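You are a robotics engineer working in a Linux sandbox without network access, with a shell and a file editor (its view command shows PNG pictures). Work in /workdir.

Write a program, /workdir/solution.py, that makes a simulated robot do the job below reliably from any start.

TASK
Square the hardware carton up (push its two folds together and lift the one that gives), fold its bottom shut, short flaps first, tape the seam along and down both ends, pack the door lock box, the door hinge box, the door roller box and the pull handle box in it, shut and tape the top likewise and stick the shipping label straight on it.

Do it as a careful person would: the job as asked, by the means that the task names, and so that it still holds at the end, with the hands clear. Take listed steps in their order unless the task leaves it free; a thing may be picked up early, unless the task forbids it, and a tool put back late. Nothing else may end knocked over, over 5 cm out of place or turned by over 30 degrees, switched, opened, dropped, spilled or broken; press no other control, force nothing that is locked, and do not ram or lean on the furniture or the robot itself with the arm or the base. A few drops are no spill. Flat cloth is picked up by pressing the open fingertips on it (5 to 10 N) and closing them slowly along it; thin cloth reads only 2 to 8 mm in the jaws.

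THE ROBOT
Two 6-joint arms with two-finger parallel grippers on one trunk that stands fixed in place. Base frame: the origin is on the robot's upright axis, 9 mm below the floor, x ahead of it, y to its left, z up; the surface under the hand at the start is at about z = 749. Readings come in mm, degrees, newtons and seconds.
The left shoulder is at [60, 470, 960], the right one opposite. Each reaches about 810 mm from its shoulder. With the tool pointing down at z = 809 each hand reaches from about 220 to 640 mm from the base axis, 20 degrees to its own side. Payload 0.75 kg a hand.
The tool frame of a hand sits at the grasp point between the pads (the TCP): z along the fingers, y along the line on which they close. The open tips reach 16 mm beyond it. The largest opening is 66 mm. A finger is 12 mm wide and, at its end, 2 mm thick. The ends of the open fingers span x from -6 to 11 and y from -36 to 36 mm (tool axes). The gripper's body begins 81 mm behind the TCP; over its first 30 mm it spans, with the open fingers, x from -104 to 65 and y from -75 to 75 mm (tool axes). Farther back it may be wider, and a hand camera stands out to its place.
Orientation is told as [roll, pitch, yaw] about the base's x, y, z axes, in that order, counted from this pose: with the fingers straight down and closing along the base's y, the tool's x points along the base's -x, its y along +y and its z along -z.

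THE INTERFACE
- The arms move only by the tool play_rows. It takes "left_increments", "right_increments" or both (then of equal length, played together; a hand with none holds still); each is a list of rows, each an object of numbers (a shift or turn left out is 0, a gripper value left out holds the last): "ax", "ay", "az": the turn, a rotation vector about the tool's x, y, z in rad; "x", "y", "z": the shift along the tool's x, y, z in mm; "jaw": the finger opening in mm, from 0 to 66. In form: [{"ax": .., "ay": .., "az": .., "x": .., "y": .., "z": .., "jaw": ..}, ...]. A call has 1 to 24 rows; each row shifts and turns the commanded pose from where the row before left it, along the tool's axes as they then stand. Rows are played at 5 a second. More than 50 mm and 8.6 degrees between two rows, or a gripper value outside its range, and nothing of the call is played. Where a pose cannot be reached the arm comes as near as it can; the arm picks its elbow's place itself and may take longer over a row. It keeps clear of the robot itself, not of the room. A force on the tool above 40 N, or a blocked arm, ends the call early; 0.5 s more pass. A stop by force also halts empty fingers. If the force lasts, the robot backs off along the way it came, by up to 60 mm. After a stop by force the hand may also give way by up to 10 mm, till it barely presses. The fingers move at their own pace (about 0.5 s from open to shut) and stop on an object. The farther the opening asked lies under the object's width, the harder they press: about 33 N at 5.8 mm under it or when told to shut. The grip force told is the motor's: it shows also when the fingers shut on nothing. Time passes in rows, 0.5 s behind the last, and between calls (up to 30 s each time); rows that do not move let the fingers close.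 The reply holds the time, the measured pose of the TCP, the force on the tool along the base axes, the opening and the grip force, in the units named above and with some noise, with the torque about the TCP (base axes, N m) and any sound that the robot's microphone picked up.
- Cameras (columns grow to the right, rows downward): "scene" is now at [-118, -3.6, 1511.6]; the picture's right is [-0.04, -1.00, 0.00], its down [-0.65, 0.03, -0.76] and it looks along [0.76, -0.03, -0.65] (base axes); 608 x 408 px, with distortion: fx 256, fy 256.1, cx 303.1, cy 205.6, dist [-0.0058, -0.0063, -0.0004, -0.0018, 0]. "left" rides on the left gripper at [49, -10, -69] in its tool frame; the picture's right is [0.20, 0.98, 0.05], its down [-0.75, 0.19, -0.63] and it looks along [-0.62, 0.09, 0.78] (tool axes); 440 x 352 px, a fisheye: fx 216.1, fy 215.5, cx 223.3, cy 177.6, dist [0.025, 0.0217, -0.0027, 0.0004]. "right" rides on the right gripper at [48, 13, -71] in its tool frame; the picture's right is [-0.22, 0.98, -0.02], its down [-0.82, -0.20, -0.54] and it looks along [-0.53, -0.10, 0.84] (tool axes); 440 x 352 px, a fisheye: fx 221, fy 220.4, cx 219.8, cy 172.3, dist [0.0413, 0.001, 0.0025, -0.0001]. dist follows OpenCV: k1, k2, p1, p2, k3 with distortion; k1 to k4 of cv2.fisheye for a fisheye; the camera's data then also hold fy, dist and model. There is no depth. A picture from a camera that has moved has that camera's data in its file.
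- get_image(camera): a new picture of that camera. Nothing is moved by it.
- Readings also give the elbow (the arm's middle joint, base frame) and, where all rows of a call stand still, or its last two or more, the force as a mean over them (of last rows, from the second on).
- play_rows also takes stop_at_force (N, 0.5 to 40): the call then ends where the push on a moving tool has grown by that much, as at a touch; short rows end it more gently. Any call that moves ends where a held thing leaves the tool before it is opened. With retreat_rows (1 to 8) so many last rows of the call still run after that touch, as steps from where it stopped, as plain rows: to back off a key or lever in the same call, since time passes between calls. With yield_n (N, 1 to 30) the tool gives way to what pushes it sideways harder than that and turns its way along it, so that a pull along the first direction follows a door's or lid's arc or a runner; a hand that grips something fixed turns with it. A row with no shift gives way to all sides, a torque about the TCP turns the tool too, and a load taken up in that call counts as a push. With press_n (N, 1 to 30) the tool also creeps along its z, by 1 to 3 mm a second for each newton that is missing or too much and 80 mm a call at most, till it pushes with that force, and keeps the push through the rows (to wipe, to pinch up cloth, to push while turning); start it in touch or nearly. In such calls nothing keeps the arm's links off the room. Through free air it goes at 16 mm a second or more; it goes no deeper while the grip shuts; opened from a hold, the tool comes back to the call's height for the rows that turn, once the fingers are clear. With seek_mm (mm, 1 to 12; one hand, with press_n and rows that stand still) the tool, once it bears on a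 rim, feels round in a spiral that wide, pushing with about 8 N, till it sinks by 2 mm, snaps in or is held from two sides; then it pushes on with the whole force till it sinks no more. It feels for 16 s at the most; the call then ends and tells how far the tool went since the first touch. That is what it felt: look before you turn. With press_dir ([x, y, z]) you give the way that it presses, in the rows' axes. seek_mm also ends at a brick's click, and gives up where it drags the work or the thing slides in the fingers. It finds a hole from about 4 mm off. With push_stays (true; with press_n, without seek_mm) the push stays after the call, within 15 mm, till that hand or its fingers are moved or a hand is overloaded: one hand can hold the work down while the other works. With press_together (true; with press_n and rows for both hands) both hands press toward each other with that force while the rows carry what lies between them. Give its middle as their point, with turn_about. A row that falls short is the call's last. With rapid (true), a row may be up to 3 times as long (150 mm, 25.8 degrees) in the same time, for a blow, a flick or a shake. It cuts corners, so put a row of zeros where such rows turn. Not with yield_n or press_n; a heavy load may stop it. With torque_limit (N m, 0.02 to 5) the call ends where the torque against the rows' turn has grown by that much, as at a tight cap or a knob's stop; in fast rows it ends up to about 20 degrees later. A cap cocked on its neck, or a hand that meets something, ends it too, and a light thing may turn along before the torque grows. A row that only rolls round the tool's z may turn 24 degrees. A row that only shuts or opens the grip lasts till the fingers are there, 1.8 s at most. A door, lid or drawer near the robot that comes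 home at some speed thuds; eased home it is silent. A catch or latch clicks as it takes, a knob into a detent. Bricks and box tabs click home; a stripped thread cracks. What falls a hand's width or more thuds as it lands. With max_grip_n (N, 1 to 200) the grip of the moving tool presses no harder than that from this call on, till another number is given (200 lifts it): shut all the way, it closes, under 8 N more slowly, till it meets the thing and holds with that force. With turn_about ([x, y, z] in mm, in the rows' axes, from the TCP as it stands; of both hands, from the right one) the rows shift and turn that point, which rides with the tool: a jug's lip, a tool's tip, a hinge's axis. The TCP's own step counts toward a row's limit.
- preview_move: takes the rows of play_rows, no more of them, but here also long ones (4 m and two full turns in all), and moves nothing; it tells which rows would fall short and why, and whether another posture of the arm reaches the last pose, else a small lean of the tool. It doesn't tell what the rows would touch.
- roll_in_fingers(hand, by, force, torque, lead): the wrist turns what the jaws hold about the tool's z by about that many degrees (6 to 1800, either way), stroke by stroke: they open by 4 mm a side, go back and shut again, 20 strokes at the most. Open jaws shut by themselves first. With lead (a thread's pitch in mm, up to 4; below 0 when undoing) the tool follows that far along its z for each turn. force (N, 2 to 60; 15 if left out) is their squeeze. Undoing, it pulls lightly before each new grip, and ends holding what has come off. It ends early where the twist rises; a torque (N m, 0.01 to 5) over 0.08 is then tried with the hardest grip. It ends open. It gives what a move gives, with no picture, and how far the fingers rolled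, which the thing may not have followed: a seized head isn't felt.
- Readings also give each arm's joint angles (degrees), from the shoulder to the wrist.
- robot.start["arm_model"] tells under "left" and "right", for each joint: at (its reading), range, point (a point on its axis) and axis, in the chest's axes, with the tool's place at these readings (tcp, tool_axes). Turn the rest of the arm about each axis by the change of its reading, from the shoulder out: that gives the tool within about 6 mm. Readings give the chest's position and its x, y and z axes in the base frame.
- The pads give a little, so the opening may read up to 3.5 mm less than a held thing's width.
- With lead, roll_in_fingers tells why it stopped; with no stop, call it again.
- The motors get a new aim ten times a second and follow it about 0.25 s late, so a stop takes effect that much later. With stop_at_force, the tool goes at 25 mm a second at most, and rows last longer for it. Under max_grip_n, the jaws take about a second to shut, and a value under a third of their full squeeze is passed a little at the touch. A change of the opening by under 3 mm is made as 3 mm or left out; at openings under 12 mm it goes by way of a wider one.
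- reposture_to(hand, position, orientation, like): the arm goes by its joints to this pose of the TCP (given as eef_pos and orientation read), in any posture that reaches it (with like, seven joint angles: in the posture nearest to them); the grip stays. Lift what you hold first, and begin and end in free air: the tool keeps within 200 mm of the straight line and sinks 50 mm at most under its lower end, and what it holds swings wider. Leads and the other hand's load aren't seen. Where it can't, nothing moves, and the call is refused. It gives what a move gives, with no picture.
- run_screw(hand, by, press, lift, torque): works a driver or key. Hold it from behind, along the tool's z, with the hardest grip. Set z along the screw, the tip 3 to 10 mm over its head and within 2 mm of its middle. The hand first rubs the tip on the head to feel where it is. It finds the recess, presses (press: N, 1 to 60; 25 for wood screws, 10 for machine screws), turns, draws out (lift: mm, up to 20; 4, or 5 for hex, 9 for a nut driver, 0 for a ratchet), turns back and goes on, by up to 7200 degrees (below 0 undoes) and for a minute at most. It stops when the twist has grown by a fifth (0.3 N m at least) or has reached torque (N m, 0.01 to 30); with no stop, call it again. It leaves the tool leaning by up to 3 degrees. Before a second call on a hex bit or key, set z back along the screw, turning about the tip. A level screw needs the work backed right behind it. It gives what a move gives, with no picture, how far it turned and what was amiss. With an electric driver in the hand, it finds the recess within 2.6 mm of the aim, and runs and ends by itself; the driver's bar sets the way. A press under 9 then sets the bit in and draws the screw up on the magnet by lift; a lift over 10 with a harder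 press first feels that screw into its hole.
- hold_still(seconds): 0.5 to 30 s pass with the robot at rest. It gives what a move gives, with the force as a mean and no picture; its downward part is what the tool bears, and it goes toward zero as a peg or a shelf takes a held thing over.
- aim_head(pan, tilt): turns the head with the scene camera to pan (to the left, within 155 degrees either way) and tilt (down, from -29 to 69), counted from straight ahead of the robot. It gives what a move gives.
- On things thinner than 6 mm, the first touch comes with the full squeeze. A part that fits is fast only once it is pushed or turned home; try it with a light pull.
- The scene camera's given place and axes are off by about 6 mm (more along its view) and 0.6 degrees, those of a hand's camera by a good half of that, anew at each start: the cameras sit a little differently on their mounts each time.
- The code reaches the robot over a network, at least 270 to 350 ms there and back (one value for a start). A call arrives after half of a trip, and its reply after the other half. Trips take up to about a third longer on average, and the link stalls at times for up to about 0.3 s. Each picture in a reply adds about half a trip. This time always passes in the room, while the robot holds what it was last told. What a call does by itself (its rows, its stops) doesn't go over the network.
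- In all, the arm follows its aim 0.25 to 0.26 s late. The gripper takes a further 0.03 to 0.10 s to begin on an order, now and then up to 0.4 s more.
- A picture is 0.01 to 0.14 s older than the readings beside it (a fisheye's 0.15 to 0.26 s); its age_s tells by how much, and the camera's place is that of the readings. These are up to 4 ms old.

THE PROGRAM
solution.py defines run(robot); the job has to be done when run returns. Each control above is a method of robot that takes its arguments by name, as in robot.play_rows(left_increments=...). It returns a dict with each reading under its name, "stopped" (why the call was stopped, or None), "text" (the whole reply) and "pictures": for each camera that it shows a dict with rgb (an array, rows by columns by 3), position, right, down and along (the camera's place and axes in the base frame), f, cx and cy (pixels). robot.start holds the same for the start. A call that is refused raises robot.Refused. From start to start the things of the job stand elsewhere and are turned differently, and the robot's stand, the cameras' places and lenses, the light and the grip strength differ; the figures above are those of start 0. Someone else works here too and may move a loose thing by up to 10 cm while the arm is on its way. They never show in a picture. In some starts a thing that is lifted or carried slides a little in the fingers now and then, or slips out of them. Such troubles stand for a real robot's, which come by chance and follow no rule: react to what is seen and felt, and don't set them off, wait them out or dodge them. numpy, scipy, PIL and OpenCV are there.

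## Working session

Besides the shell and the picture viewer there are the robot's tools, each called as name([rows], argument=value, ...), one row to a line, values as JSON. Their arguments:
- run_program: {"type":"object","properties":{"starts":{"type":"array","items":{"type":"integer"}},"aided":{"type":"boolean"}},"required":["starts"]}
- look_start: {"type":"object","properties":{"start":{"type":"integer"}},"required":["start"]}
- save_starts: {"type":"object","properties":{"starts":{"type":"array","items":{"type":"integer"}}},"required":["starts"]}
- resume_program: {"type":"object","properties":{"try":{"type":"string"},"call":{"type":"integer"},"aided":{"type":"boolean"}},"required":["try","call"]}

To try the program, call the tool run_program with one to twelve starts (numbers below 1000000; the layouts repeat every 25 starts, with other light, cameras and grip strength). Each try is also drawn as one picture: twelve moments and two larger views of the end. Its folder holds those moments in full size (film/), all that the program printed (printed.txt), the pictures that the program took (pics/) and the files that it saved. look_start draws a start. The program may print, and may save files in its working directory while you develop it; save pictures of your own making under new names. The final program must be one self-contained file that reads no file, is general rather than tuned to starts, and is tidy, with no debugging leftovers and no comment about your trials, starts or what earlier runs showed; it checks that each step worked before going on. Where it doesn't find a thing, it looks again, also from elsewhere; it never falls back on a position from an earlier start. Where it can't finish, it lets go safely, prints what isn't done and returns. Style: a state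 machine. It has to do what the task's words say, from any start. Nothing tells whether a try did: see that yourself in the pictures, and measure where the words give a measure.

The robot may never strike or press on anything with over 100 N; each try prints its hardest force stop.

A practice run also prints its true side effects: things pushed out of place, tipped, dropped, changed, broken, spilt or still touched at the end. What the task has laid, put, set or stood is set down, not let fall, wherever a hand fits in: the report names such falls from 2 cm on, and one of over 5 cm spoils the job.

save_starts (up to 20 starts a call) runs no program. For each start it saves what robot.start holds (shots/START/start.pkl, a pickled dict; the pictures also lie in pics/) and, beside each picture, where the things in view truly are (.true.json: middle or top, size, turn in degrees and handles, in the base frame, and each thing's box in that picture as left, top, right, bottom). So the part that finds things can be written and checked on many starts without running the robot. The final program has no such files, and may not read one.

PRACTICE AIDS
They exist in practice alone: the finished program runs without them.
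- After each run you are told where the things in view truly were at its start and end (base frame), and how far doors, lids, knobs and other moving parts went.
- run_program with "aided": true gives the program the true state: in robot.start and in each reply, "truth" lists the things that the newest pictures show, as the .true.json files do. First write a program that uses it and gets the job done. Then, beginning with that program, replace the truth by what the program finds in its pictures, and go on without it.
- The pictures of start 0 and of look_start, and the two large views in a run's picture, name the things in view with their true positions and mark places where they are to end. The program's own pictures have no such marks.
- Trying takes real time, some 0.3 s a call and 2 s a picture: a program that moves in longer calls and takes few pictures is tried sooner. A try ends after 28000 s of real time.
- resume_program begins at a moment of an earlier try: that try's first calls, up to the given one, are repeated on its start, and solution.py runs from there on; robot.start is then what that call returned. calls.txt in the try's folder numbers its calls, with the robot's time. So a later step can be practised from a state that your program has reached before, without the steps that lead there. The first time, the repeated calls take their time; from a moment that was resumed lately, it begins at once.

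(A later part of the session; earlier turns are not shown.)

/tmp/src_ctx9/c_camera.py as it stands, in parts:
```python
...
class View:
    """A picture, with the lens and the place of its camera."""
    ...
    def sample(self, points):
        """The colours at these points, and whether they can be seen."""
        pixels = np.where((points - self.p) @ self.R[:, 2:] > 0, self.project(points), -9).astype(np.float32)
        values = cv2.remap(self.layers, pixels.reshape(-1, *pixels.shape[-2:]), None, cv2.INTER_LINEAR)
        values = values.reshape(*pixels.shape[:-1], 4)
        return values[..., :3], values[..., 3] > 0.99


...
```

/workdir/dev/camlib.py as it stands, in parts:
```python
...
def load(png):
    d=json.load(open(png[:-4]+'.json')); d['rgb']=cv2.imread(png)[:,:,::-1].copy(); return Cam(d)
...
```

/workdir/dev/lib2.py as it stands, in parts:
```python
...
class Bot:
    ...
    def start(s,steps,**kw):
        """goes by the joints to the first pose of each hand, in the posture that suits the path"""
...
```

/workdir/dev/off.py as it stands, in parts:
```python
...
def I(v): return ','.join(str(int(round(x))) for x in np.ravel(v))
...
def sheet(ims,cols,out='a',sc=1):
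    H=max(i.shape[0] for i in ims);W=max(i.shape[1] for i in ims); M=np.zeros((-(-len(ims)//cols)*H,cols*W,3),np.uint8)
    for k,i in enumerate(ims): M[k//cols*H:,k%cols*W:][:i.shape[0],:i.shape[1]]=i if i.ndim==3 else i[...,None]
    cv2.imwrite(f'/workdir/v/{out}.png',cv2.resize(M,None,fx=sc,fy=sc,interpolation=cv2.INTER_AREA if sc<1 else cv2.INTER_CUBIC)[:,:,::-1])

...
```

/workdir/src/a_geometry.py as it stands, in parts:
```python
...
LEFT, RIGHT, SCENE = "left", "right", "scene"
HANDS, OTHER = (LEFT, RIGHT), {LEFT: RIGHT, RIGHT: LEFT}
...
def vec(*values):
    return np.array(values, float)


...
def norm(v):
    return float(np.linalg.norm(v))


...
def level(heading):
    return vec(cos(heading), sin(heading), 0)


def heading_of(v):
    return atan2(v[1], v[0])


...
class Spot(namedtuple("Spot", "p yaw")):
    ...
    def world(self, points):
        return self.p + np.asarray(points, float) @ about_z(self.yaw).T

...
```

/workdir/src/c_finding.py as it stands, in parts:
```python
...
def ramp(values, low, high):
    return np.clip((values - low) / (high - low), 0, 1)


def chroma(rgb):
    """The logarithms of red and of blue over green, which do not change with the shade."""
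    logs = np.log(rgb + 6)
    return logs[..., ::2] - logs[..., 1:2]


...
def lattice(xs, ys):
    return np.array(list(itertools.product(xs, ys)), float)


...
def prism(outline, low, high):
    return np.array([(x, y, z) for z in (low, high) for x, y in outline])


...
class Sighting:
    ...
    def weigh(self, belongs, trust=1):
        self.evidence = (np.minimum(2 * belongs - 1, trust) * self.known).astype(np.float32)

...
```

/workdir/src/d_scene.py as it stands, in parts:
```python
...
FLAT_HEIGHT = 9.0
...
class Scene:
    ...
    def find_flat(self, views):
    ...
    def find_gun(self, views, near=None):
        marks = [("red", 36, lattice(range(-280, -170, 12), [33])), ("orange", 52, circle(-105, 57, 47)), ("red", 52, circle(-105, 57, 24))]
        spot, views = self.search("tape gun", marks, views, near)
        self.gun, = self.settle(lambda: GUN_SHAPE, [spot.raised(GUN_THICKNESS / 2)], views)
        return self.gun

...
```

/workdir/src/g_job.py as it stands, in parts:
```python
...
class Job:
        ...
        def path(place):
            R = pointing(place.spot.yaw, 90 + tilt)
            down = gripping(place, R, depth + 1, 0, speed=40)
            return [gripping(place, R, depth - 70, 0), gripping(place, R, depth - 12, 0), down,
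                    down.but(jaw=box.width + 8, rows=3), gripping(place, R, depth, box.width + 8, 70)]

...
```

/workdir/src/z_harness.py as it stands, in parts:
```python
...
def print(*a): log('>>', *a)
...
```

```bash
cd /workdir && cat src/z_harness.py; cat dev/off.py; ls dev
```

```text
# ===================================================================== practice harness (not in the final program)
import pickle, time, traceback, builtins
np.set_printoptions(precision=1, suppress=True, linewidth=200)
LOG = open('log.txt', 'w'); DEV = dict(n=0, truth={}, seen=[], shots=[], states={})
def log(*a): builtins.print('\n', *a, file=LOG, flush=True, end='')
def add(*a): builtins.print(' ', *a, file=LOG, flush=True, end='')
def print(*a): log('>>', *a)
def I(v): return ','.join(str(int(round(x))) for x in np.ravel(v))
def note(reply):
    if 'truth' in reply:
        DEV['seen'] = []
        for t in reply['truth']:
            k = t['name'].replace('hardware carton ', ''); DEV['truth'][k] = t; DEV['seen'].append(k)
def true_carton():
    T = {k: DEV['truth'][k] for k in DEV['seen']}; a = DEV.get('wall', 90)
    for k in ('left wall', 'right wall'): a = T[k]['now'] if k in T else a
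    if 'back wall' in T: a = 180 - T['back wall']['now']
    DEV['wall'] = a; s = vec(cos(a), 0, sin(a)) * 76.8; o = -s; A = []; B = []
    mid = {'front': o, 'back': s, 'left': vec(-106.8, 0, 0), 'right': vec(106.8, 0, 0)}
    for k, t in T.items():
        w = k.split()
        if k == 'hardware carton': A += [o]; B += [t['centre']]
        elif w[-1] == 'wall': A += [mid[w[0]]]; B += [t['centre']]
        elif w[-1] == 'flap': A += [mid[w[0]] + vec(0, (1 if w[1] == 'top' else -1) * (47 if w[0] in ('left', 'right') else 50.5), 0)]; B += [t['pivot']]
    A = np.array(A); B = np.array(B, float)
    if len(A) < 3 or np.linalg.svd(A - A.mean(0))[1][1] < 40:
        t = T.get('hardware carton')
        if not t or 'inside' not in T: return None
        X = level(t['yaw']); N = level(t['yaw'] + 90); N = N * np.sign(N @ (vec(*T['inside']['top']) - t['centre'])) * sin(t['tilt']) + UP * cos(t['tilt'])
        R = np.c_[X, np.cross(N, X), N]
        return vec(*t['centre']) - R @ o, R, a
    R = Rotation.align_vectors(B - B.mean(0), A - A.mean(0))[0].as_matrix()
    return B.mean(0) - R @ A.mean(0), R, a
def clog():
    t = true_carton()
    if t is None: return
    DEV['carton'] = t; fl = ''
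    c, R, a = t; o = f"C {I(c)} y{atan2(R[1, 0], R[0, 0]):.0f} w{a:.0f}" + ("" if abs(R[2]).max() > .9995 else f" up{I(R[2] * 57)}")
    for k, t in sorted(DEV['truth'].items(), key=lambda kv: kv[0].split()[::-1]):
        if k.endswith('flap') and k in DEV['seen'] and abs(t['now'] - DEV.get(k, 0)) > 2.5: DEV[k] = t['now']; fl += f" {''.join(w[0] for w in k.split()[:2])}={t['now'] + .01:.0f}"
    now = np.r_[c, 100 * R.ravel(), 1.5 * a]
    if abs(now - DEV.get('last', 0)).max() > 3: add(o); DEV['last'] = now
    if fl: add(fl)
def true_gun(body):
    t = DEV['truth']['red tape gun']; c = vec(*t['centre']); v = vec(*t['handles'][0]) - c
    R = Rotation.align_vectors([v, -body.pose(RIGHT).R[:, 1]], [vec(-93.3, -17.3, 0), vec(0, 1, 0)], weights=[np.inf, 1])[0].as_matrix()
    return c - R @ GUN_MIDDLE, R
def glog(body):
    r, G = true_gun(body); t = body.pose(RIGHT); H = t.R.T @ G; c = DEV['job'].scene.carton
    add(f"G{I(t.R.T @ (r - t.p))} a{atan2(H[0, 0], H[2, 0]):.0f}" + (f" R{I(Spot(DEV['carton'][0], c.yaw).local(r))}" if c and norm(r - c.p) < 300 else f" z{r[2]:.0f}"))
_call, _look, _step = Body.call, Body.look, Job.step
def call(self, control, **kw):
    DEV['n'] += 1; old = dict(DEV['truth']); reply = _call(self, control, **kw); note(reply)
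    if control == 'play_rows':
        o = f"#{DEV['n']}"
        for h in HANDS:
            if h + '_increments' in kw:
                e = self.pose(h).p - self.aim(h).p; dq = abs(self.joints(h) - self.arms[h].q).max(); f = vec(*reply[h + '_ft_force'])
                o += f" |{h[0]} {I(self.tip(h))}" + (f" e{I(e)}" if norm(e) > 3 else '') + (f" dq{dq:.0f}" if dq > 8 else '') + (f" f{I(f)}" if norm(f) > 12 else '') + (f" g{self.gap(h):.1f}" if abs(self.gap(h) - self.arms[h].jaw) > 1.5 else '')
        log(o)
    if reply.get('stopped'): add('STOP', reply['stopped'][:110])
    for l in reply['text'].split('\n'):
        if l and control != 'get_image' and not any(k in l[:25] for k in ('eef_pos', 'orientation', 'ft_', 'mean force', 'finger_gap', 'grip_force', 'joint angles', 'elbow', 'joints allow', 'chest ', 'head pan', 'time_s', 'stops so far', 'stopped in')): add('<<' + l[:150] + '>>')
    if control != 'get_image' or kw['camera'] == SCENE: clog()
    for k in DEV['seen']:
        t = DEV['truth'][k]
        if k == 'red tape gun' and 15 < self.gap(RIGHT) < 32 and self.arms[RIGHT].load and control == 'play_rows': glog(self)
        elif (k.endswith('box') or k in ('label feeder', 'red tape gun', 'shipping label')) and k in old and norm(vec(*t['centre']) - old[k]['centre']) > 3: add(f"[{k.split()[-2]} {I(t['centre'])} y{t['yaw']:.0f} t{t['tilt']:.0f}]")
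    return reply
def look(self, *cams):
    views = _look(self, *cams); add('(' + ''.join(c[0] for c in cams) + f"{len(DEV['shots'])})")
    for v in views: DEV['shots'].append((copy.copy(v), dict(n=DEV['n'], state=DEV.get('state'), truth=dict(DEV['truth']), seen=list(DEV['seen']), carton=true_carton(), hands={h: (self.joints(h), self.gap(h)) for h in HANDS})))
    return views
def plain(o):
    if isinstance(o, tuple) and hasattr(o, '_fields'): return ('@nt', type(o).__name__, [plain(v) for v in o])
    if isinstance(o, (list, tuple, set)): return type(o)(plain(v) for v in o)
    if isinstance(o, dict): return {k: plain(v) for k, v in o.items() if k not in ('robot', 'readings')}
    if type(o).__name__ in globals() and hasattr(o, '__dict__') and not isinstance(o, Rotation): return ('@ob', type(o).__name__, plain(o.__dict__))
    return o
def unplain(o):
    if isinstance(o, tuple) and o and isinstance(o[0], str) and o[0] == '@nt': return globals()[o[1]](*unplain(o[2]))
    if isinstance(o, tuple) and o and isinstance(o[0], str) and o[0] == '@ob': x = object.__new__(globals()[o[1]]); x.__dict__.update(unplain(o[2])); return x
    if isinstance(o, (list, tuple, set)): return type(o)(unplain(v) for v in o)
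    if isinstance(o, dict): return {k: Counter(v) if k in ('visits', 'setbacks', 'sounds') else unplain(v) for k, v in o.items()}
    return o
class Enough(BaseException): pass
def step(self):
    DEV['state'] = self.state; DEV['states'][DEV['n']] = pickle.dumps((plain(self.__dict__), DEV['truth']))
    log(f"== {self.state} @{DEV['n']} t={self.body.readings['time_s']:.0f}")
    DEV['count'] = DEV.get('count', 0) + 1
    if self.state in UNTIL and DEV['count'] > 1: raise Enough
    _step(self)
Body.call, Body.look, Job.step = call, look, step
def watch_find(kind):
    f = getattr(Scene, 'find_' + kind)
    def g(self, *a, **k):
        r = f(self, *a, **k); T = DEV['truth']; t = None; more = ''
            s = r.spot if kind == 'box' else r
            if kind in ('carton', 'flat', 'tube'):
                c, R, w = DEV['carton']; t = Spot(c, heading_of(R[:, 0])); more = '' if kind == 'flat' else f" s{self.skew:.0f}" + (f" {I(self.flaps)}" if kind == 'carton' else '')
            elif kind == 'gun': t = Spot(Spot(vec(*T['red tape gun']['centre']), T['red tape gun']['yaw']).world(-GUN_MIDDLE), T['red tape gun']['yaw'])
            elif kind == 'held_label': add(f"{{held {I(r)} agr{self.agreement:.2f}}}")
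            elif kind == 'hold': add(f"{{hold {I(r.p)} a{atan2(r.R[0, 0], r.R[2, 0]):.0f}}}")
            else:
                x = T[a[0] if kind == 'box' else 'shipping label']; t = Spot(vec(*x['centre']), x['yaw'] + 90 * (kind != 'box'))

            if t: add(f"{{{kind} {I((s.p - t.p)[:2])} {wrap(s.yaw - t.yaw, 180):.0f}°{more}}}")
        return r
    setattr(Scene, 'find_' + kind, g)
for _k in ('carton', 'flat', 'tube', 'gun', 'hold', 'box', 'label', 'held_label', 'stuck_label'): watch_find(_k)
_cover = Scene.tape_cover
def cover(self, v): r = _cover(self, v); add(f"{{tape {I(100 * np.array(r))}}}"); return r
Scene.tape_cover = cover
def run(robot):
    note(robot.start); job = DEV['job'] = Job(robot)
    if RESUME:
        DEV['n'] = RESUME[0]; d, tr = pickle.loads(RESUME[1]); job.__dict__.update(unplain(d)); DEV['truth'] = {**tr, **DEV['truth']}
        job.body.robot, job.body.readings = robot, dict(robot.start); job.body.__dict__.setdefault('sounds', Counter()); job.state = STATE or job.state; job.scene.__dict__ = {**Scene().__dict__, **job.scene.__dict__}
        if getattr(job.scene, 'bench_outline', None) is not None: job.scene.bench_edges = ConvexHull(job.scene.bench_outline[:, 0]).equations
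    try: (extra if 'extra' in globals() else Job.run)(job)
    except Enough: pass
    except Exception: log(' / '.join(l.strip()[-110:] for l in traceback.format_exc().split('\n') if 'File' in l or l[:1].strip())[-200:][::1].replace('File "solution.py", line ', ''))
    finally:
        log(f"== end t={job.body.readings['time_s']:.0f} cpu={time.process_time():.0f} mb={__import__('resource').getrusage(0).ru_maxrss // 1000}")
        for v, d in DEV['shots']: v.place(job.body.mounts[v.camera])
        pickle.dump([({k: plain(x) for k, x in v.__dict__.items() if k in ('camera', 'stance', 'arm', 'q', 'rgb', 'focal', 'centre', 'lens', 'fisheye', 'p', 'R', 'mount')}, d) for v, d in DEV['shots']], open('shots.pkl', 'wb'))
        DEV['states'][-1] = pickle.dumps((plain(job.__dict__), DEV['truth'])); pickle.dump(DEV['states'], open('states.pkl', 'wb'))
        if AWAY: robot.aim_head(pan=150, tilt=-20)
"""offline helpers"""
import glob,pickle,os,sys,time
for f in sorted(glob.glob('/workdir/src/[a-y]_*.py')): exec(compile(open(f).read(),f,'exec'))
np.set_printoptions(precision=1,suppress=True,linewidth=200)
_h=open('/workdir/src/z_harness.py').read(); exec(_h[_h.index('def unplain'):_h.index('class Enough')])
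def I(v): return ','.join(str(int(round(x))) for x in np.ravel(v))
def shots(d):
    o=[]
    for v,m in pickle.load(open(f'/workdir/runs/{d}/shots.pkl','rb')):
        x=object.__new__(View); x.__dict__.update(unplain(v)); x.meta=m; o.append(x)
    A=state(d)[0].body.arms
    for x in o: x.stance={h:(A[h],*x.meta['hands'][h]) for h in HANDS}
    return o
def state(d,n=-1):
    s,t=pickle.loads(pickle.load(open(f'/workdir/runs/{d}/states.pkl','rb'))[n]); j=object.__new__(Job); j.__dict__.update(unplain(s))
    if getattr(j.scene,'bench_outline',None) is not None: j.scene.bench_edges=ConvexHull(j.scene.bench_outline[:,0]).equations
    return j,t
def runs(*pats): return [os.path.basename(d) for p in pats for d in sorted(glob.glob(f'/workdir/runs/{p}*'))]
def sheet(ims,cols,out='a',sc=1):
    H=max(i.shape[0] for i in ims);W=max(i.shape[1] for i in ims); M=np.zeros((-(-len(ims)//cols)*H,cols*W,3),np.uint8)
    for k,i in enumerate(ims): M[k//cols*H:,k%cols*W:][:i.shape[0],:i.shape[1]]=i if i.ndim==3 else i[...,None]
    cv2.imwrite(f'/workdir/v/{out}.png',cv2.resize(M,None,fx=sc,fy=sc,interpolation=cv2.INTER_AREA if sc<1 else cv2.INTER_CUBIC)[:,:,::-1])

def use_truth():
    g=globals(); g['DEV']={}; exec(_h[_h.index('def true_carton'):_h.index('def clog')],g); exec(open('/workdir/dev/truth.py').read(),g)
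def fake(j,verbose=True):
    """dry run: no physics; the scene is as expected"""
    b=j.body; b.readings={'time_s':0}; b.sounds=Counter(); j.scene.__dict__={**Scene().__dict__,**j.scene.__dict__}
    Body.call=lambda s,c,**k:{'stopped':None}; Body.joints=lambda s,h:s.arms[h].q; Body.look=lambda s,*c:[]
    class Any(float):
        __lt__=__gt__=lambda s,o:(o in(17,28))
        __sub__=lambda s,o:0
    Body.gap=lambda s,h:Any(1)
    for k in ('flat','tube','carton','gun','label'): setattr(Scene,'find_'+k,lambda s,*a,k=k,**kw:getattr(s,k))
    Scene.find_box=lambda s,n,*a,**k:s.boxes[n]; Scene.find_hold=lambda s,v,t,h:h
    j.worst={}; j.flips=[]
    def play(s,tracks,**o):
        out=''
        for h,t in tracks.items():
            a=s.arms[h]; Q=np.array([a.q]+[x[0] for x in t]); m=np.minimum(Q-JOINT_LOW,JOINT_HIGH-Q).min(0); d=abs(np.diff(Q,axis=0)).max()
            for x in t: a.row_to(*x)
            if Q[:,4].min()<0<Q[:,4].max(): j.flips.append(j.state[:9]+h[0].upper())
            c=min(clearance(hand_points(a.pose(q),a.jaw),j.scene.fixtures()) for q in Q)
            out+=f' |{h[0]} n{len(t)} m{m.min():.0f}(q{m.argmin()}) d{d:.0f} c{c:.0f}'
            w=j.worst.setdefault(j.state,[99,0,999]); w[:]=min(w[0],round(m.min())),max(w[1],round(d)),min(w[2],round(c))
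        if verbose: print(j.state,out)
    Body.play=play
    return j

def dense_hand(a,jaw=None):
    jaw=(a.jaw or 0) if jaw is None else jaw
    def box(x,y,z): return list(itertools.product(*[np.linspace(l,h,int((h-l)/10)+2) for l,h in (x,y,z)]))
    P=box((-20,20),(-75,75),(-103,-81))+box((-104,-20),(-22,22),(-140,-102))+box((20,65),(-22,22),(-103,-65))+box((-30,30),(-32,32),(-235,-103))
    for z in np.linspace(-81,16,14):
        w=np.interp(z,(-55,-20,16),(24,14,6)); t=np.interp(z,(-55,-20,16),(29,15,2))
        P+=[(x*w,s*(jaw/2+k*t),z) for x in(-1,0,1) for s in(-1,1) for k in(0,.5,1)]
    return a.p+np.array(P)@a.R.T

def ortho(v,spot,z,x0,x1,y0,y1,res=1.0):
    X,Y=np.meshgrid(np.arange(x0,x1,res),np.arange(y1,y0,-res)); P=spot.world(np.stack([X,Y,0*X+z],-1).reshape(-1,3))
    uv=v.project(P).reshape(*X.shape,2).astype(np.float32); return cv2.remap(v.rgb,uv[...,0],uv[...,1],cv2.INTER_CUBIC)

def layouts():
    import json
    L={}
    for d in glob.glob('/workdir/shots/*'):
        for f in glob.glob(d+'/pics/*.true.json'):
            for t in json.load(open(f))['things']: L.setdefault(int(os.path.basename(d))%25,{}).setdefault(t['name'],t)
    return dict(sorted(L.items()))

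def arm_gap(A,al,ar,extra=None):
    out=[]
    for h,a in ((LEFT,al),(RIGHT,ar)):
        q=A[h].postures(a)
        if not q: return -99
        *_,e,w=A[h].links(q[0]); out.append((dense_hand(a),np.linspace(e,w,20)))
    (hl,fl),(hr,fr)=out
    if extra is not None: hr=np.vstack([hr,extra])
    return min(cdist(hl,hr).min(),cdist(hl,fr).min()-35,cdist(fl,hr).min()-35,cdist(fl,fr).min()-70)
def fine_ease(arm,P):
    Q=[Aim(*blend(a,b,t)) for a,b in zip(P,P[1:]) for t in np.linspace(0,1,8)]; return arm.best_ease(Q)
def trace(arm,P,k=0):
    q=arm.postures(P[0])[k]; o=[]
    for a,b in zip(P[:1]+P,P):
        for t in np.linspace(0,1,12):
            n=Arm.nearest(arm.postures(blend(a,b,t)),q); q=q if n is None else n
        o+=[f"{norm(b.p-200*b.R[:,2]-arm.shoulder):.0f}:{I(q[3:])}"]
    return ' '.join(o)

def survey_views(r):
    V=[v for v in shots(r) if v.meta['state']=='calibrate']; T=V[-1].meta['truth']
    c,R,_=[v.meta['carton'] for v in V if v.meta['carton']][-1]; b=T['door lock box']['foot_top_z'][0]
    return V,T,Spot(vec(*c[:2],b),heading_of(R[:,0]))

SHOW=[]
def show_fits(ev=True):
    g=globals(); _f=g['fit_outline']
    def f(shape,start,spread,S):
        r,m0=_f(shape,start,spread,S); SHOW.append([])
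        for s in S:
            im=s.rgb.astype(np.uint8).copy(); e=np.dstack([(127+120*s.evidence).astype(np.uint8)]*3)
            for p,c in ((start,(0,120,255)),(r,(0,255,0))):
                m=cv2.morphologyEx(s.cover(shape(*p)),cv2.MORPH_GRADIENT,np.ones((2,2)))>0; im[m]=c; e[m]=c
            SHOW[-1]+=[im,e] if ev else [im]
        return r,m0
    g['fit_outline']=f
an1.py
cal0.py
camlib.py
col.py
dl.py
dr.py
dry.py
e1.py
e2.py
e3.py
e4.py
e5.py
e6.py
fc.py
fitk.py
fitk2.py
fitk3.py
fitk4.py
fitk5.py
jump.py
kin.py
last.sh
lay.py
lib0.py
lib1.py
lib2.py
mk.sh
mont.py
off.py
orth.py
p1.py
p2.py
plan1.py
probe.py
q.py
see1.py
see2.py
see3.py
see4.py
see5.py
st1.py
st2.py
t1.py
t2.py
t3.py
truepose.py
truth.py
why.py
wp.py
x.py
```

```bash
cd /workdir && cat dev/col.py; ls shots | tr '\n' ' '; ls shots/1 shots/1/pics; python3 -c "
import json;d=json.load(open('shots/1/pics/'+[f for f in __import__('os').listdir('shots/1/pics') if 'scene' in f and 'true' in f][0]))
for t in d['things']: print(json.dumps(t)[:260])" | grep -v flap; cat dev/see5.py; cat dev/see1.py
```

```text
exec(open('/workdir/dev/off.py').read())
def sample(v,P):
    uv=v.project(P); ok=(uv[:,0]>30)&(uv[:,0]<v.rgb.shape[1]-30)&(uv[:,1]>10)&(uv[:,1]<(400 if v.camera==SCENE else 150))&(((P-v.p)@v.R)[:,2]>50)
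    u=np.round(uv[ok]).astype(int); return v.rgb[u[:,1],u[:,0]].astype(float)
for r in runs('056','057'):
    V,T,F=survey_views(r); b=T['door lock box']['foot_top_z'][0]; pts={}
    for k in BOXES:
        t=T[k]; s=Spot(vec(*t['centre']),t['yaw']); l,w,h=t['size']; pts[k.split()[1]]=s.world([(a*l*.44,c*w,h/2) for a in(-1,1) for c in(-.3,0,.3)])
    pts['cart']=F.world([(x,y,4) for x in(-120,0,120) for y in(-90,0,90)])
    t=T['red tape gun']; g=Spot(Spot(vec(*t['centre']),t['yaw']).world(-GUN_MIDDLE),t['yaw']); pts['gun']=g.world([(x,33,0) for x in(-270,-230,-190)]); pts['roll']=g.world([(-105+48*cos(a),57+48*sin(a),24) for a in range(0,360,60)])
    t=T['shipping label']; pts['white']=Spot(vec(*t['centre']),t['yaw']+90).world([(0,y,0) for y in(-20,0,20)]+[(-52,y,0) for y in (-20,20)])
    pts['bench']=np.array([(x,y,b) for x in range(330,700,40) for y in range(-500,500,50)],float)
    print(r[4:],len(V))
    for cam in (SCENE,LEFT,RIGHT):
        o=''
        for k,P in pts.items():
            S=np.vstack([sample(v,P) for v in V if v.camera==cam])
            if len(S)<3: o+=f' {k[:3]}:-'; continue
            L=np.log(S+4); o+=f" {k[:4]}:{I([100*np.median(L[:,0]-L[:,1]),100*np.median(L[:,2]-L[:,1])])}"+(f",{np.median(S.max(1)):.0f}" if k in('bench','white') else '')
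        print(' ',cam[0],o)
0 1 10 11 12 13 14 15 16 17 18 19 2 25 26 27 28 29 3 30 31 32 33 34 35 36 37 38 39 4 40 41 42 43 5 6 62 7 8 9 shots/1:
pics
start.pkl

shots/1/pics:
000_left.json
000_left.png
000_left.true.json
000_right.json
000_right.png
000_right.true.json
000_scene.json
000_scene.png
000_scene.true.json
{"name": "door lock box", "centre": [670.0, 123.0, 765.0], "size": [120.0, 56.0, 39.0], "yaw": -58.0, "tilt": 0, "foot_top_z": [746.0, 785.0], "box": [274, 137, 311, 164]}
{"name": "hardware carton inside", "top": [387.0, 27.0, 825.0], "size": [198.0, 138.0], "yaw": -96.0}
{"name": "door hinge box", "centre": [623.0, 259.0, 762.0], "size": [92.0, 54.0, 32.0], "yaw": 69.0, "tilt": 0, "foot_top_z": [746.0, 778.0], "box": [239, 146, 269, 169]}
{"name": "door roller box", "centre": [460.0, 313.0, 767.0], "size": [80.0, 49.0, 41.0], "yaw": 51.0, "tilt": 0, "foot_top_z": [746.0, 787.0], "box": [213, 176, 242, 205]}
{"name": "pull handle box", "centre": [365.0, 274.0, 761.0], "size": [112.0, 45.0, 30.0], "yaw": 90.0, "tilt": 0, "foot_top_z": [746.0, 776.0], "box": [212, 206, 253, 226]}
{"name": "shipping label", "centre": [521.0, -309.0, 821.0], "size": [76.0, 114.0, 0.0], "yaw": -109.0, "tilt": 0, "foot_top_z": [821.0, 822.0], "box": [408, 162, 438, 194]}
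{"name": "hardware carton back wall", "centre": [417.0, -126.0, 757.0], "moves": "turns", "axis": [-1.0, 0.1, 0.0], "pivot": [406.0, -231.0, 755.0], "now": 178.0, "shut_open": [90.0, 0.0], "box": [327, 195, 397, 231]}
{"name": "hardware carton left wall", "centre": [434.0, 53.0, 754.0], "moves": "turns", "axis": [-1.0, 0.1, 0.0], "pivot": [427.0, -22.0, 755.0], "now": 2.0, "shut_open": [90.0, 0.0], "box": [280, 190, 332, 220]}
{"name": "label feeder", "centre": [545.0, -318.0, 784.0], "size": [120.0, 118.0, 75.0], "yaw": -109.0, "tilt": 0, "foot_top_z": [746.0, 821.0], "box": [397, 155, 446, 202]}
"""regression of find_carton over runs"""
exec(open('/workdir/dev/off.py').read())
exec(open('/workdir/dev/see2.py').read().split("if __name__")[0].split('\n',1)[1])
rng=np.random.default_rng(0); N=0; E=[]
off=float(os.environ.get('OFF',6))
for r in runs(*sys.argv[1:]):
    s=state(r)[0].scene
    for i,g in enumerate(groups(shots(r))):
        m=g[-1].meta
        if m['state']=='calibrate' or len(g)<2 or not m['carton'] or m['state'] in('take_gun','tape','put_gun_back','take_label') or (m['state']=='pack' and g[-1].camera==LEFT): continue
        c,R,a=m['carton']
        if abs(R[2,1])<.99 or a<60: continue
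        C=Spot(c,wrap(heading_of(R[:,0])+90,180)-90); sk=wrap(heading_of(R[:,0]*cos(a)+R[:,2]*sin(a))-C.yaw-90,180); tf=true_flaps(g[-1],C)
        s.upright=c[2]<830; s.skew=0; s.flaps=[30*round((f or 0)/30) for f in tf]; s.carton=Spot(C.p+off*level(rng.uniform(0,360)),C.yaw+rng.uniform(-4,4)); t0=time.time()
        try: k=s.find_carton(g)
        except Setback as e: print(r,m['state'],m['n'],e); continue
        E.append((norm(k.p-C.p),abs(k.yaw-C.yaw),time.time()-t0))
        if norm(k.p-C.p)>7 or abs(k.yaw-C.yaw)>2.7 or abs(s.skew-sk)>5: print(r,m['n'],str(m['state'])[:9],''.join(v.camera[0] for v in g),I(k.p-C.p),f"{k.yaw-C.yaw:.1f}° sk{sk:.0f}{s.skew-sk:+.1f}",' '.join(f"{-99 if a is None else a:.0f}/{b:.0f}" for a,b in zip(tf or [],s.flaps)))
E=np.array(E); print(len(E),E.mean(0),np.percentile(E,95,axis=0))
exec(open('/workdir/dev/off.py').read())
def err(s,p,yaw,per=360): return f"{I(s.p[:2]-p[:2])},{wrap(s.yaw-yaw,per):.0f}°"
for r in runs(*(sys.argv[1:] or ['056','057'])):
    V,T,F=survey_views(r); s=Scene(); DEBUG.clear(); t0=time.time()
    try: s.survey(V)
    except Setback as e: print(r,e,DEBUG); continue
    o=f"{r[9:]:>3} z{s.bench-F.p[2]:+.1f} F{err(s.flat,F.p,F.yaw)}"
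    t=T['red tape gun']; o+=' G'+err(Spot(s.gun.world(GUN_MIDDLE),s.gun.yaw),t['centre'],t['yaw'])
    t=T['shipping label']; o+=' L'+err(s.label,t['centre'],t['yaw']+90)
    for k in BOXES: t=T[k]; o+=f" {k.split()[1][:2]}{err(s.boxes[k].spot,t['centre'],t['yaw'],180)},w{s.boxes[k].width-t['size'][1]:+.0f}"
    if s.leaflet: t=T['leaflet']; o+=' lf'+err(s.leaflet.spot,t['centre'],t['yaw'])
    print(o,[int(100*d[1]) for d in DEBUG],f'{time.time()-t0:.0f}s')
```

save_starts(starts=[1000,1001,1002,1003,1004,1005,1006,1007,1008,1009,1010,1011,1012,1013,1014,1015,1016,1017,59,69])

```text
shots/1000: start.pkl, pics/000_scene.true.json, pics/000_right.true.json, pics/000_left.true.json
shots/1001: start.pkl, pics/000_scene.true.json, pics/000_right.true.json, pics/000_left.true.json
shots/1002: start.pkl, pics/000_scene.true.json, pics/000_right.true.json, pics/000_left.true.json
shots/1003: start.pkl, pics/000_scene.true.json, pics/000_right.true.json, pics/000_left.true.json
shots/1004: start.pkl, pics/000_scene.true.json, pics/000_right.true.json, pics/000_left.true.json
shots/1005: start.pkl, pics/000_scene.true.json, pics/000_right.true.json, pics/000_left.true.json
shots/1006: start.pkl, pics/000_scene.true.json, pics/000_right.true.json, pics/000_left.true.json
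shots/1007: start.pkl, pics/000_scene.true.json, pics/000_right.true.json, pics/000_left.true.json
shots/1008: start.pkl, pics/000_scene.true.json, pics/000_right.true.json, pics/000_left.true.json
shots/1009: start.pkl, pics/000_scene.true.json, pics/000_right.true.json, pics/000_left.true.json
shots/1010: start.pkl, pics/000_scene.true.json, pics/000_right.true.json, pics/000_left.true.json
shots/1011: start.pkl, pics/000_scene.true.json, pics/000_right.true.json, pics/000_left.true.json
shots/1012: start.pkl, pics/000_scene.true.json, pics/000_right.true.json, pics/000_left.true.json
shots/1013: start.pkl, pics/000_scene.true.json, pics/000_right.true.json, pics/000_left.true.json
shots/1014: start.pkl, pics/000_scene.true.json, pics/000_right.true.json, pics/000_left.true.json
shots/1015: start.pkl, pics/000_scene.true.json, pics/000_right.true.json, pics/000_left.true.json
shots/1016: start.pkl, pics/000_scene.true.json, pics/000_right.true.json, pics/000_left.true.json
shots/1017: start.pkl, pics/000_scene.true.json, pics/000_right.true.json, pics/000_left.true.json
shots/59: start.pkl, pics/000_scene.true.json, pics/000_right.true.json, pics/000_left.true.json
shots/69: start.pkl, pics/000_scene.true.json, pics/000_right.true.json, pics/000_left.true.json
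```

```bash
cd /workdir && cat > dev/col2.py <<'E'
"""tints of things in the start's scene picture over all saved starts"""
exec(open('/workdir/dev/off.py').read())
import json
rows=[];ims=[]
for d in sorted(glob.glob('/workdir/shots/*'),key=lambda d:int(os.path.basename(d))):
    st=pickle.load(open(d+'/start.pkl','rb')); v=View(SCENE,st['pictures']['scene'],{})
    T={}
    for f in glob.glob(d+'/pics/*.true.json'):
        for t in json.load(open(f))['things']: T[t['name']]=t
    b=[t['foot_top_z'][0] for k,t in T.items() if k.endswith('box')][0]
    def col(P):
        rgb,k=v.sample(np.array(P,float)); return np.median(rgb,axis=0)
    P=prism(lattice(range(330,680,12),range(-480,480,12)),b,b); rgb,k=v.sample(P); rgb=rgb[k&(rgb[:,1]>55)]; o=np.argsort(chroma(rgb)@(1,-1)); bench=np.median(rgb[o[:len(o)//2]],axis=0)
    t=T.get('hardware carton back wall') or T.get('hardware carton left wall')
    cs=[col(vec(*t['centre'])+prism(lattice((-30,0,30),(-30,0,30)),0,0)) for k,t in T.items() if k.startswith('hardware carton') and 'centre' in t]
    cs=np.array(cs); tt=chroma(cs)-chroma(bench); card=np.median(cs[np.linalg.norm(tt,axis=1)>0.3],axis=0)
    ct=chroma(card)-chroma(bench)
    rows.append((*chroma(bench),*chroma(card),heading_of(ct),norm(ct)))
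    print(os.path.basename(d),I(bench),I(card),'b',I(100*chroma(bench)),'c',I(100*chroma(card)),f"{heading_of(ct):.0f} {norm(ct):.2f}",end=' | ' if len(rows)%2 else '\n')
    if int(os.path.basename(d))>43: ims.append(v.rgb[70:290,140:480])
sheet(ims[:20],4)
E
python3 dev/col2.py
```

```text
0 73,92,90 119,103,52 b -21,-2 c 14,-63 -60 0.70 | 1 100,120,135 154,128,72 b -18,11 c 18,-55 -62 0.75
2 97,113,120 145,114,48 b -15,6 c 23,-81 -66 0.95 | 3 69,86,84 125,98,47 b -20,-2 c 23,-67 -56 0.78
4 84,99,106 163,124,85 b -15,6 c 26,-36 -46 0.59 | 5 108,121,132 208,149,88 b -11,8 c 32,-50 -54 0.72
6 95,107,105 166,112,51 b -12,-2 c 38,-73 -55 0.86 | 7 100,120,128 217,172,84 b -18,6 c 22,-68 -62 0.85
8 144,174,182 208,177,112 b -18,4 c 16,-44 -55 0.59 | 9 114,130,135 189,152,96 b -13,4 c 21,-44 -54 0.58
10 122,167,169 205,172,106 b -30,1 c 17,-47 -45 0.67 | 11 79,112,124 155,130,81 b -33,9 c 17,-45 -47 0.74
12 116,143,142 190,154,93 b -20,-1 c 21,-48 -49 0.62 | 13 108,132,135 178,142,74 b -19,2 c 22,-61 -57 0.76
14 112,134,138 210,176,119 b -18,3 c 17,-38 -49 0.53 | 15 89,98,106 151,107,74 b -9,8 c 32,-34 -46 0.59
16 76,100,94 159,133,62 b -25,-6 c 17,-72 -57 0.79 | 17 75,87,96 152,111,84 b -14,10 c 29,-27 -40 0.57
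18 82,102,129 154,134,102 b -21,22 c 14,-26 -54 0.59 | 19 102,111,107 159,111,45 b -8,-4 c 35,-83 -62 0.90
25 76,99,86 148,125,56 b -25,-12 c 16,-75 -57 0.75 | 26 70,93,77 150,124,52 b -27,-18 c 18,-81 -54 0.78
27 106,138,137 175,127,73 b -25,-1 c 31,-52 -43 0.75 | 28 95,121,144 188,147,93 b -24,16 c 24,-43 -51 0.76
29 101,132,129 168,138,82 b -25,-3 c 19,-49 -47 0.64 | 30 80,103,98 162,135,68 b -23,-5 c 17,-64 -56 0.72
31 84,109,107 167,137,74 b -24,-2 c 19,-58 -52 0.71 | 32 101,114,121 173,127,67 b -12,5 c 30,-59 -57 0.77
33 83,102,102 158,136,77 b -20,0 c 15,-54 -57 0.64 | 34 85,96,104 164,119,74 b -11,7 c 31,-44 -50 0.66
35 118,148,168 191,152,97 b -21,12 c 23,-43 -51 0.70 | 36 131,142,142 202,139,71 b -8,0 c 36,-63 -55 0.77
37 119,143,141 226,166,86 b -18,-1 c 30,-62 -52 0.77 | 38 84,117,128 158,129,74 b -31,9 c 19,-53 -51 0.79
39 74,89,97 177,138,73 b -18,8 c 24,-60 -59 0.80 | 40 85,108,109 146,112,53 b -23,1 c 25,-70 -56 0.85
41 91,113,103 174,135,84 b -21,-9 c 24,-45 -38 0.57 | 42 68,92,100 133,110,58 b -28,8 c 19,-60 -56 0.82
43 103,115,114 207,161,91 b -10,0 c 25,-55 -57 0.64 | 59 89,122,109 154,125,74 b -29,-11 c 20,-49 -38 0.63
62 107,143,136 184,153,95 b -27,-5 c 18,-45 -42 0.61 | 69 66,92,85 134,110,74 b -31,-8 c 19,-38 -31 0.59
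1000 95,112,122 182,142,91 b -16,8 c 24,-42 -51 0.64 | 1001 92,104,102 151,118,77 b -11,-2 c 23,-40 -48 0.51
1002 90,114,121 157,144,84 b -22,5 c 8,-51 -62 0.65 | 1003 95,105,115 206,147,86 b -9,9 c 33,-51 -55 0.73Traceback (most recent call last):
  File "/workdir/dev/col2.py", line 16, in <module>
    cs=np.array(cs); tt=chroma(cs)-chroma(bench); card=np.median(cs[np.linalg.norm(tt,axis=1)>0.3],axis=0)
                        ~~~~~~~~~~^~~~~~~~~~~~~~
ValueError: operands could not be broadcast together with shapes (0,) (2,) 
```

View /workdir/v/a.png

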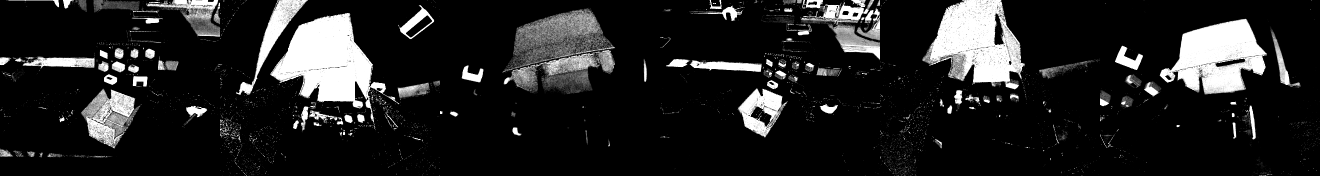

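```bash
cd /workdir && cat > dev/col2.py <<'E'
"""tints of things in the start's pictures over all saved starts"""
exec(open('/workdir/dev/off.py').read())
import json
from collections import defaultdict
S=defaultdict(list);ims=[]
for d in sorted(glob.glob('/workdir/shots/*'),key=lambda d:int(os.path.basename(d))):
    n=int(os.path.basename(d)); st=pickle.load(open(d+'/start.pkl','rb')); v=View(SCENE,st['pictures']['scene'],{})
    T={}
    for f in glob.glob(d+'/pics/*.true.json'):
        for t in json.load(open(f))['things']: T[t['name']]=t
    b=[t['foot_top_z'][0] for k,t in T.items() if k.endswith('box')][0]
    if n>43: ims.append(v.rgb[70:290,140:480])
    P=prism(lattice(range(330,680,12),range(-480,480,12)),b,b); rgb,k=v.sample(P); rgb=rgb[k&(rgb[:,1]>55)]; o=np.argsort(chroma(rgb)@(1,-1)); bench=np.median(rgb[o[:len(o)//2]],axis=0)
    def add(name,P,least=0.25):
        if not len(P): return
        rgb,k=v.sample(np.array(P,float)); t=chroma(rgb)-chroma(bench); t=t[np.linalg.norm(t,axis=1)>least]
        if len(t)>len(P)*0.5: t=np.median(t,axis=0); S[name].append((n,heading_of(t),norm(t)))
    add('card',[p for k,t in T.items() if k.startswith('hardware carton') and 'centre' in t for p in vec(*t['centre'])+prism(lattice((-30,0,30),(-30,0,30)),0,0)])
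for k,r in S.items():
    r=np.array(r); print(k,len(r),np.percentile(r[:,1],[0,5,50,95,100]),np.round(100*np.percentile(r[:,2],[0,5,50,95,100]))); print([(int(a),int(b),round(c,2)) for a,b,c in r.tolist() if a>1003])
sheet(ims[:20],4)
E
python3 dev/col2.py
```

```text
card 59 [-66.4 -62.7 -53.9 -39.9 -30.6] [51. 57. 72. 85. 95.]
[(1005, -64, 0.72), (1006, -55, 0.67), (1007, -65, 0.73), (1008, -52, 0.62), (1009, -56, 0.73), (1010, -49, 0.74), (1011, -53, 0.81), (1012, -43, 0.64), (1013, -62, 0.73), (1014, -61, 0.78), (1015, -62, 0.73), (1016, -52, 0.62), (1017, -53, 0.71)]
```

View /workdir/v/a.png

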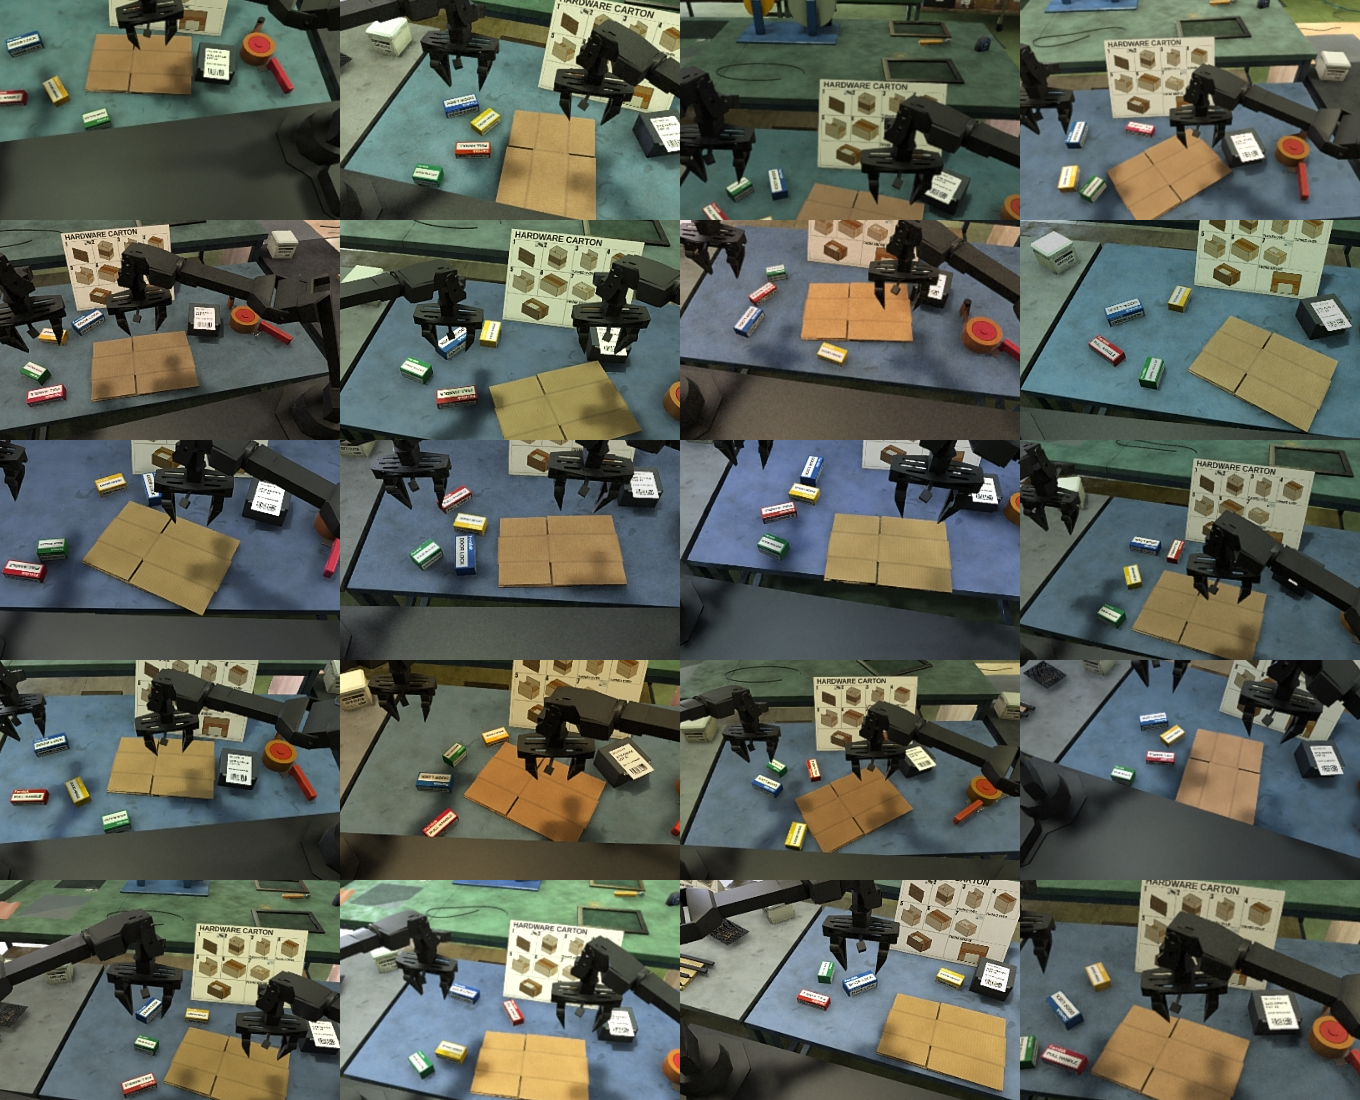

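```bash
cd /workdir && ./ed src/c_finding.py <<'E'
HUES = {"card": (-53, 0.25, 0.42),
=>
HUES = {"card": (-49, 0.2, 0.36),
====
def bench_colour(views, height):
...
def lattice(xs, ys):
=>
class Palette:
    """How colours look to one camera. They are told from the bench's, the bluest of the large areas in front of the robot."""

    def __init__(self, views, height):
        rgb = colours_at(prism(lattice(range(330, 680, 12), range(-480, 480, 12)), height, height), views)
        rgb = rgb[rgb[:, 1] > 55]
        self.bench = np.median(rgb[np.argsort(chroma(rgb) @ (1, -1))[:len(rgb) // 2]], axis=0)
        self.hues = dict(HUES)

    def learn(self, colour, rgb):
        tint = np.median(chroma(rgb) - chroma(self.bench), axis=0)
        self.hues[colour] = heading_of(tint), 0.38 * norm(tint), 0.62 * norm(tint)

    def likeness(self, rgb, colour):
        """How much, from 0 to 1, pixels are of a colour."""
        if colour.startswith("not "):
            return 1 - self.likeness(rgb, colour[4:])
        tint, shade = chroma(rgb) - chroma(self.bench), (rgb[..., 0] + 6) / (self.bench[0] + 6)
        if colour == "bench":
            return ramp(np.linalg.norm(tint, axis=-1), 0.16, 0.08) * ramp(shade, 0.4, 0.55)
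        if colour == "white":
            return ramp(shade, 1.15, 1.45) * ramp(np.linalg.norm(tint, axis=-1), 0.55, 0.35)
        if colour == "dark":
            return np.maximum(ramp(shade, 0.9, 0.5), ramp(shade, 1.4, 1.1) * ramp(tint @ (1, -1), 0.03, 0.15))
        direction, begins, full = self.hues[colour]
        return ramp(tint @ level(direction)[:2] - 0.7 * abs(tint @ level(direction + 90)[:2]), begins, full)


def colours_at(points, views):
    return np.vstack([rgb[known] for rgb, known in (view.sample(points) for view in views)])


def lattice(xs, ys):
E
./ed d <<'E'
        self.boxes, self.bench_colours = {}, {}
=>
        self.boxes, self.palettes = {}, {}
====
        return likeness(rgb, colour, self.bench_colours[view.camera]) * known, known
=>
        return self.palettes[view.camera].likeness(rgb, colour) * known, known
====
                    sighting.weigh(likeness(sighting.rgb, colour, self.bench_colours[sighting.view.camera]),
=>
                    sighting.weigh(self.palettes[sighting.view.camera].likeness(sighting.rgb, colour),
====
        for camera in (*HANDS, SCENE):
            self.bench_colours[camera] = bench_colour([view for view in views if view.camera == camera], self.bench)
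=>
        by_camera = {camera: [view for view in views if view.camera == camera] for camera in (*HANDS, SCENE)}
        self.palettes = {camera: Palette(own, self.bench) for camera, own in by_camera.items()}
====
        self.find_flat(views)
        self.find_gun(views)
=>
        card = self.find_flat(views).world(prism(lattice(range(-150, 151, 15), range(-100, 101, 15)), 3, FLAT_HEIGHT))
        for camera, own in by_camera.items():
            self.palettes[camera].learn("card", colours_at(card, own))
        self.find_flat(views)
        self.find_gun(views)
E
grep -n "bench_colours\|likeness(" dev/*.py src/*.py | grep -v "^src/c_finding\|^src/d_scene" ; cat dev/see2.py | head -30; cat dev/dl.py
```

```text
dev/see4.py:5:j,t=state(r,n); V=shots(r); S=j.scene; print(S.bench_colours)
exec(open('/workdir/dev/off.py').read())
def groups(V):
    G=[]
    for v in V:
        if G and v.meta['n']==G[-1][-1].meta['n']: G[-1].append(v)
        else: G.append([v])
    return G
def true_flaps(v,c):
    o=[None]*4
    for k,t in v.meta['truth'].items():
        if k.endswith('flap') and t['pivot'][2]>c.p[2]+30:
            l=c.local(vec(*t['pivot'])); o[(0 if l[0]<0 else 2) if abs(l[0])>70 else (1 if l[1]<0 else 3)]=t['now']
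    return o
if __name__=='__main__':
  S5=Scene(); S5.survey(survey_views('056_start5')[0])
  for r in runs(*sys.argv[1:]):
    for g in groups(shots(r)):
        m=g[-1].meta
        if m['state']=='calibrate' or len(g)<2 or not m['carton']: continue
        c,R,a=m['carton']; s=S5; t0=time.time(); DEBUG.clear()
        try:
          if abs(R[2,1])>.99 and a>60:
            C=Spot(c,wrap(heading_of(R[:,0])+90,180)-90); sk=wrap(heading_of(R[:,0]*cos(a)+R[:,2]*sin(a))-C.yaw-90,180); tf=true_flaps(g[-1],C)
            s.upright=c[2]<830; s.skew=0; s.flaps=[30*round((f or 0)/30) for f in tf]; s.carton=Spot(C.p+(8,-8,0),C.yaw+6); k=s.find_carton(g)
            if norm(k.p-C.p)>7 or abs(k.yaw-C.yaw)>2.7 or abs(s.skew-sk)>4 or os.environ.get("ALL"): print(r[:3],str(m['state'])[:9],''.join(v.camera[0] for v in g),I(k.p-C.p),f"{k.yaw-C.yaw:.1f}° sk{sk:.0f}{s.skew-sk:+.1f}",' '.join(f"{-99 if a is None else a:.0f}/{b:.0f}" for a,b in zip(tf or [],s.flaps)),DEBUG[0][1],f"{time.time()-t0:.1f}s")
          elif abs(R[2,1])>.5: continue
          elif a>30:
            s.tube=s.flat=Spot(c,heading_of(R[:,0])); k=s.find_tube(g); print(r[:3],'tube',I(k.p-c),f"{k.yaw-s.flat.yaw:.1f} {a-90:.0f}/{s.skew:.0f}",DEBUG[0][1])
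          else: k=s.find_flat(g); print(r[:3],'flat',I(k.p-c),f"{k.yaw-heading_of(R[:,0]):.1f}",DEBUG[0][1])
        except Setback as e: print(r,m['state'],e)
"""dry run of whole layouts"""
exec(open('/workdir/dev/off.py').read())
L=layouts(); import builtins
def scene_of(k):
    for r in sorted(glob.glob('/workdir/runs/*'))[::-1]:
        r=os.path.basename(r)
        if int(r[:3])>=80 and int(r.split('start')[1])%25==k and '== calib' in open(f'/workdir/runs/{r}/log.txt').read():
            f=f'/tmp/sc_{r}.pkl'
            if not os.path.exists(f): os.system(f'''python3 -c "exec(open('/workdir/dev/off.py').read()); s=Scene(); s.survey([v for v in shots('{r}') if v.meta['state']=='calibrate']); pickle.dump(s,open('{f}','wb'))"''')
            return pickle.load(open(f,'rb'))
    T=L[k]; s=Scene(); s.bench=T['door lock box']['foot_top_z'][0]
    blk=lambda t:Block(Spot(vec(*t['centre'][:2],s.bench),t['yaw']),*t['size'])
    s.boxes={n:blk(T[n]) for n in BOXES if n in T}
    for i,n in enumerate(BOXES): s.boxes.setdefault(n,Block(Spot(vec(350+60*i,480,s.bench),90),*BOXES[n][1]))
    s.leaflet=blk(T['leaflet']) if 'leaflet' in T else Block(Spot(vec(800,0,s.bench),-90),424,196,267)
    t=T.get('red tape gun',L[5]['red tape gun']); s.gun=Spot(Spot(vec(*t['centre'][:2],s.bench+29),t['yaw']).world(-GUN_MIDDLE),t['yaw'])
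    t=T['shipping label']; s.label=Spot(vec(*t['centre']),t['yaw']+90)
    t=T.get('hardware carton',L[5]['hardware carton']); f=Spot(vec(*t['centre'][:2],s.bench),t['yaw']); s.flat=Spot(f.at(WIDTH/2,0,0),f.yaw)
    s.bench_edges=ConvexHull([[230,-600],[230,560],[900,560],[900,-600]]).equations; return s
for k in map(int,sys.argv[1].split(',')):
    j=Job.__new__(Job); B=state('095_start5',101)[0].body; _B=Body; Body_=Body; Body=lambda r:B; j.__init__(None); Body=Body_; j.scene=scene_of(k); fake(j,len(sys.argv)>2); j.state='plan_work_place'
    Scene.tape_cover=lambda s,v:[1]; Scene.shows_label=lambda s,v,c:c[:,2].max()>860; Scene.find_held_label=lambda s,v,p,g:g._replace(slant=g.slant+5); Scene.find_stuck_label=lambda s,v,n:n; Body.tip=lambda s,h:s.aim(h).p+TIP*s.aim(h).R[:,2]
    Job.withdraw=lambda s,h:0; Job.check_box_grip=lambda s:0; msgs=[]; print=lambda *a:msgs.append(' '.join(map(str,a))) if len(sys.argv)<3 else builtins.print(*a); t0=time.time(); j.run(); print=builtins.print
    print(k,I(j.work_place.p[:2]),j.work_place.yaw,[I([*s.p[:2],s.yaw]) for s in j.flat_way],f"slide{j.visits[chr(115)+'lide_flat']-1} park{j.visits['make_room']-1} pack{j.visits['pack']-1}",j.label_grip and tuple(j.label_grip[:3]),len(j.flips),{s:w for s,w in j.worst.items() if w[0]<3 or w[1]>20 or w[2]<(5 if s!='take_label' else -20)},[m for m in dict.fromkeys(msgs) if 'degrees off' not in m and 'is done' not in m],f"{time.time()-t0:.0f}s",flush=True)
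```

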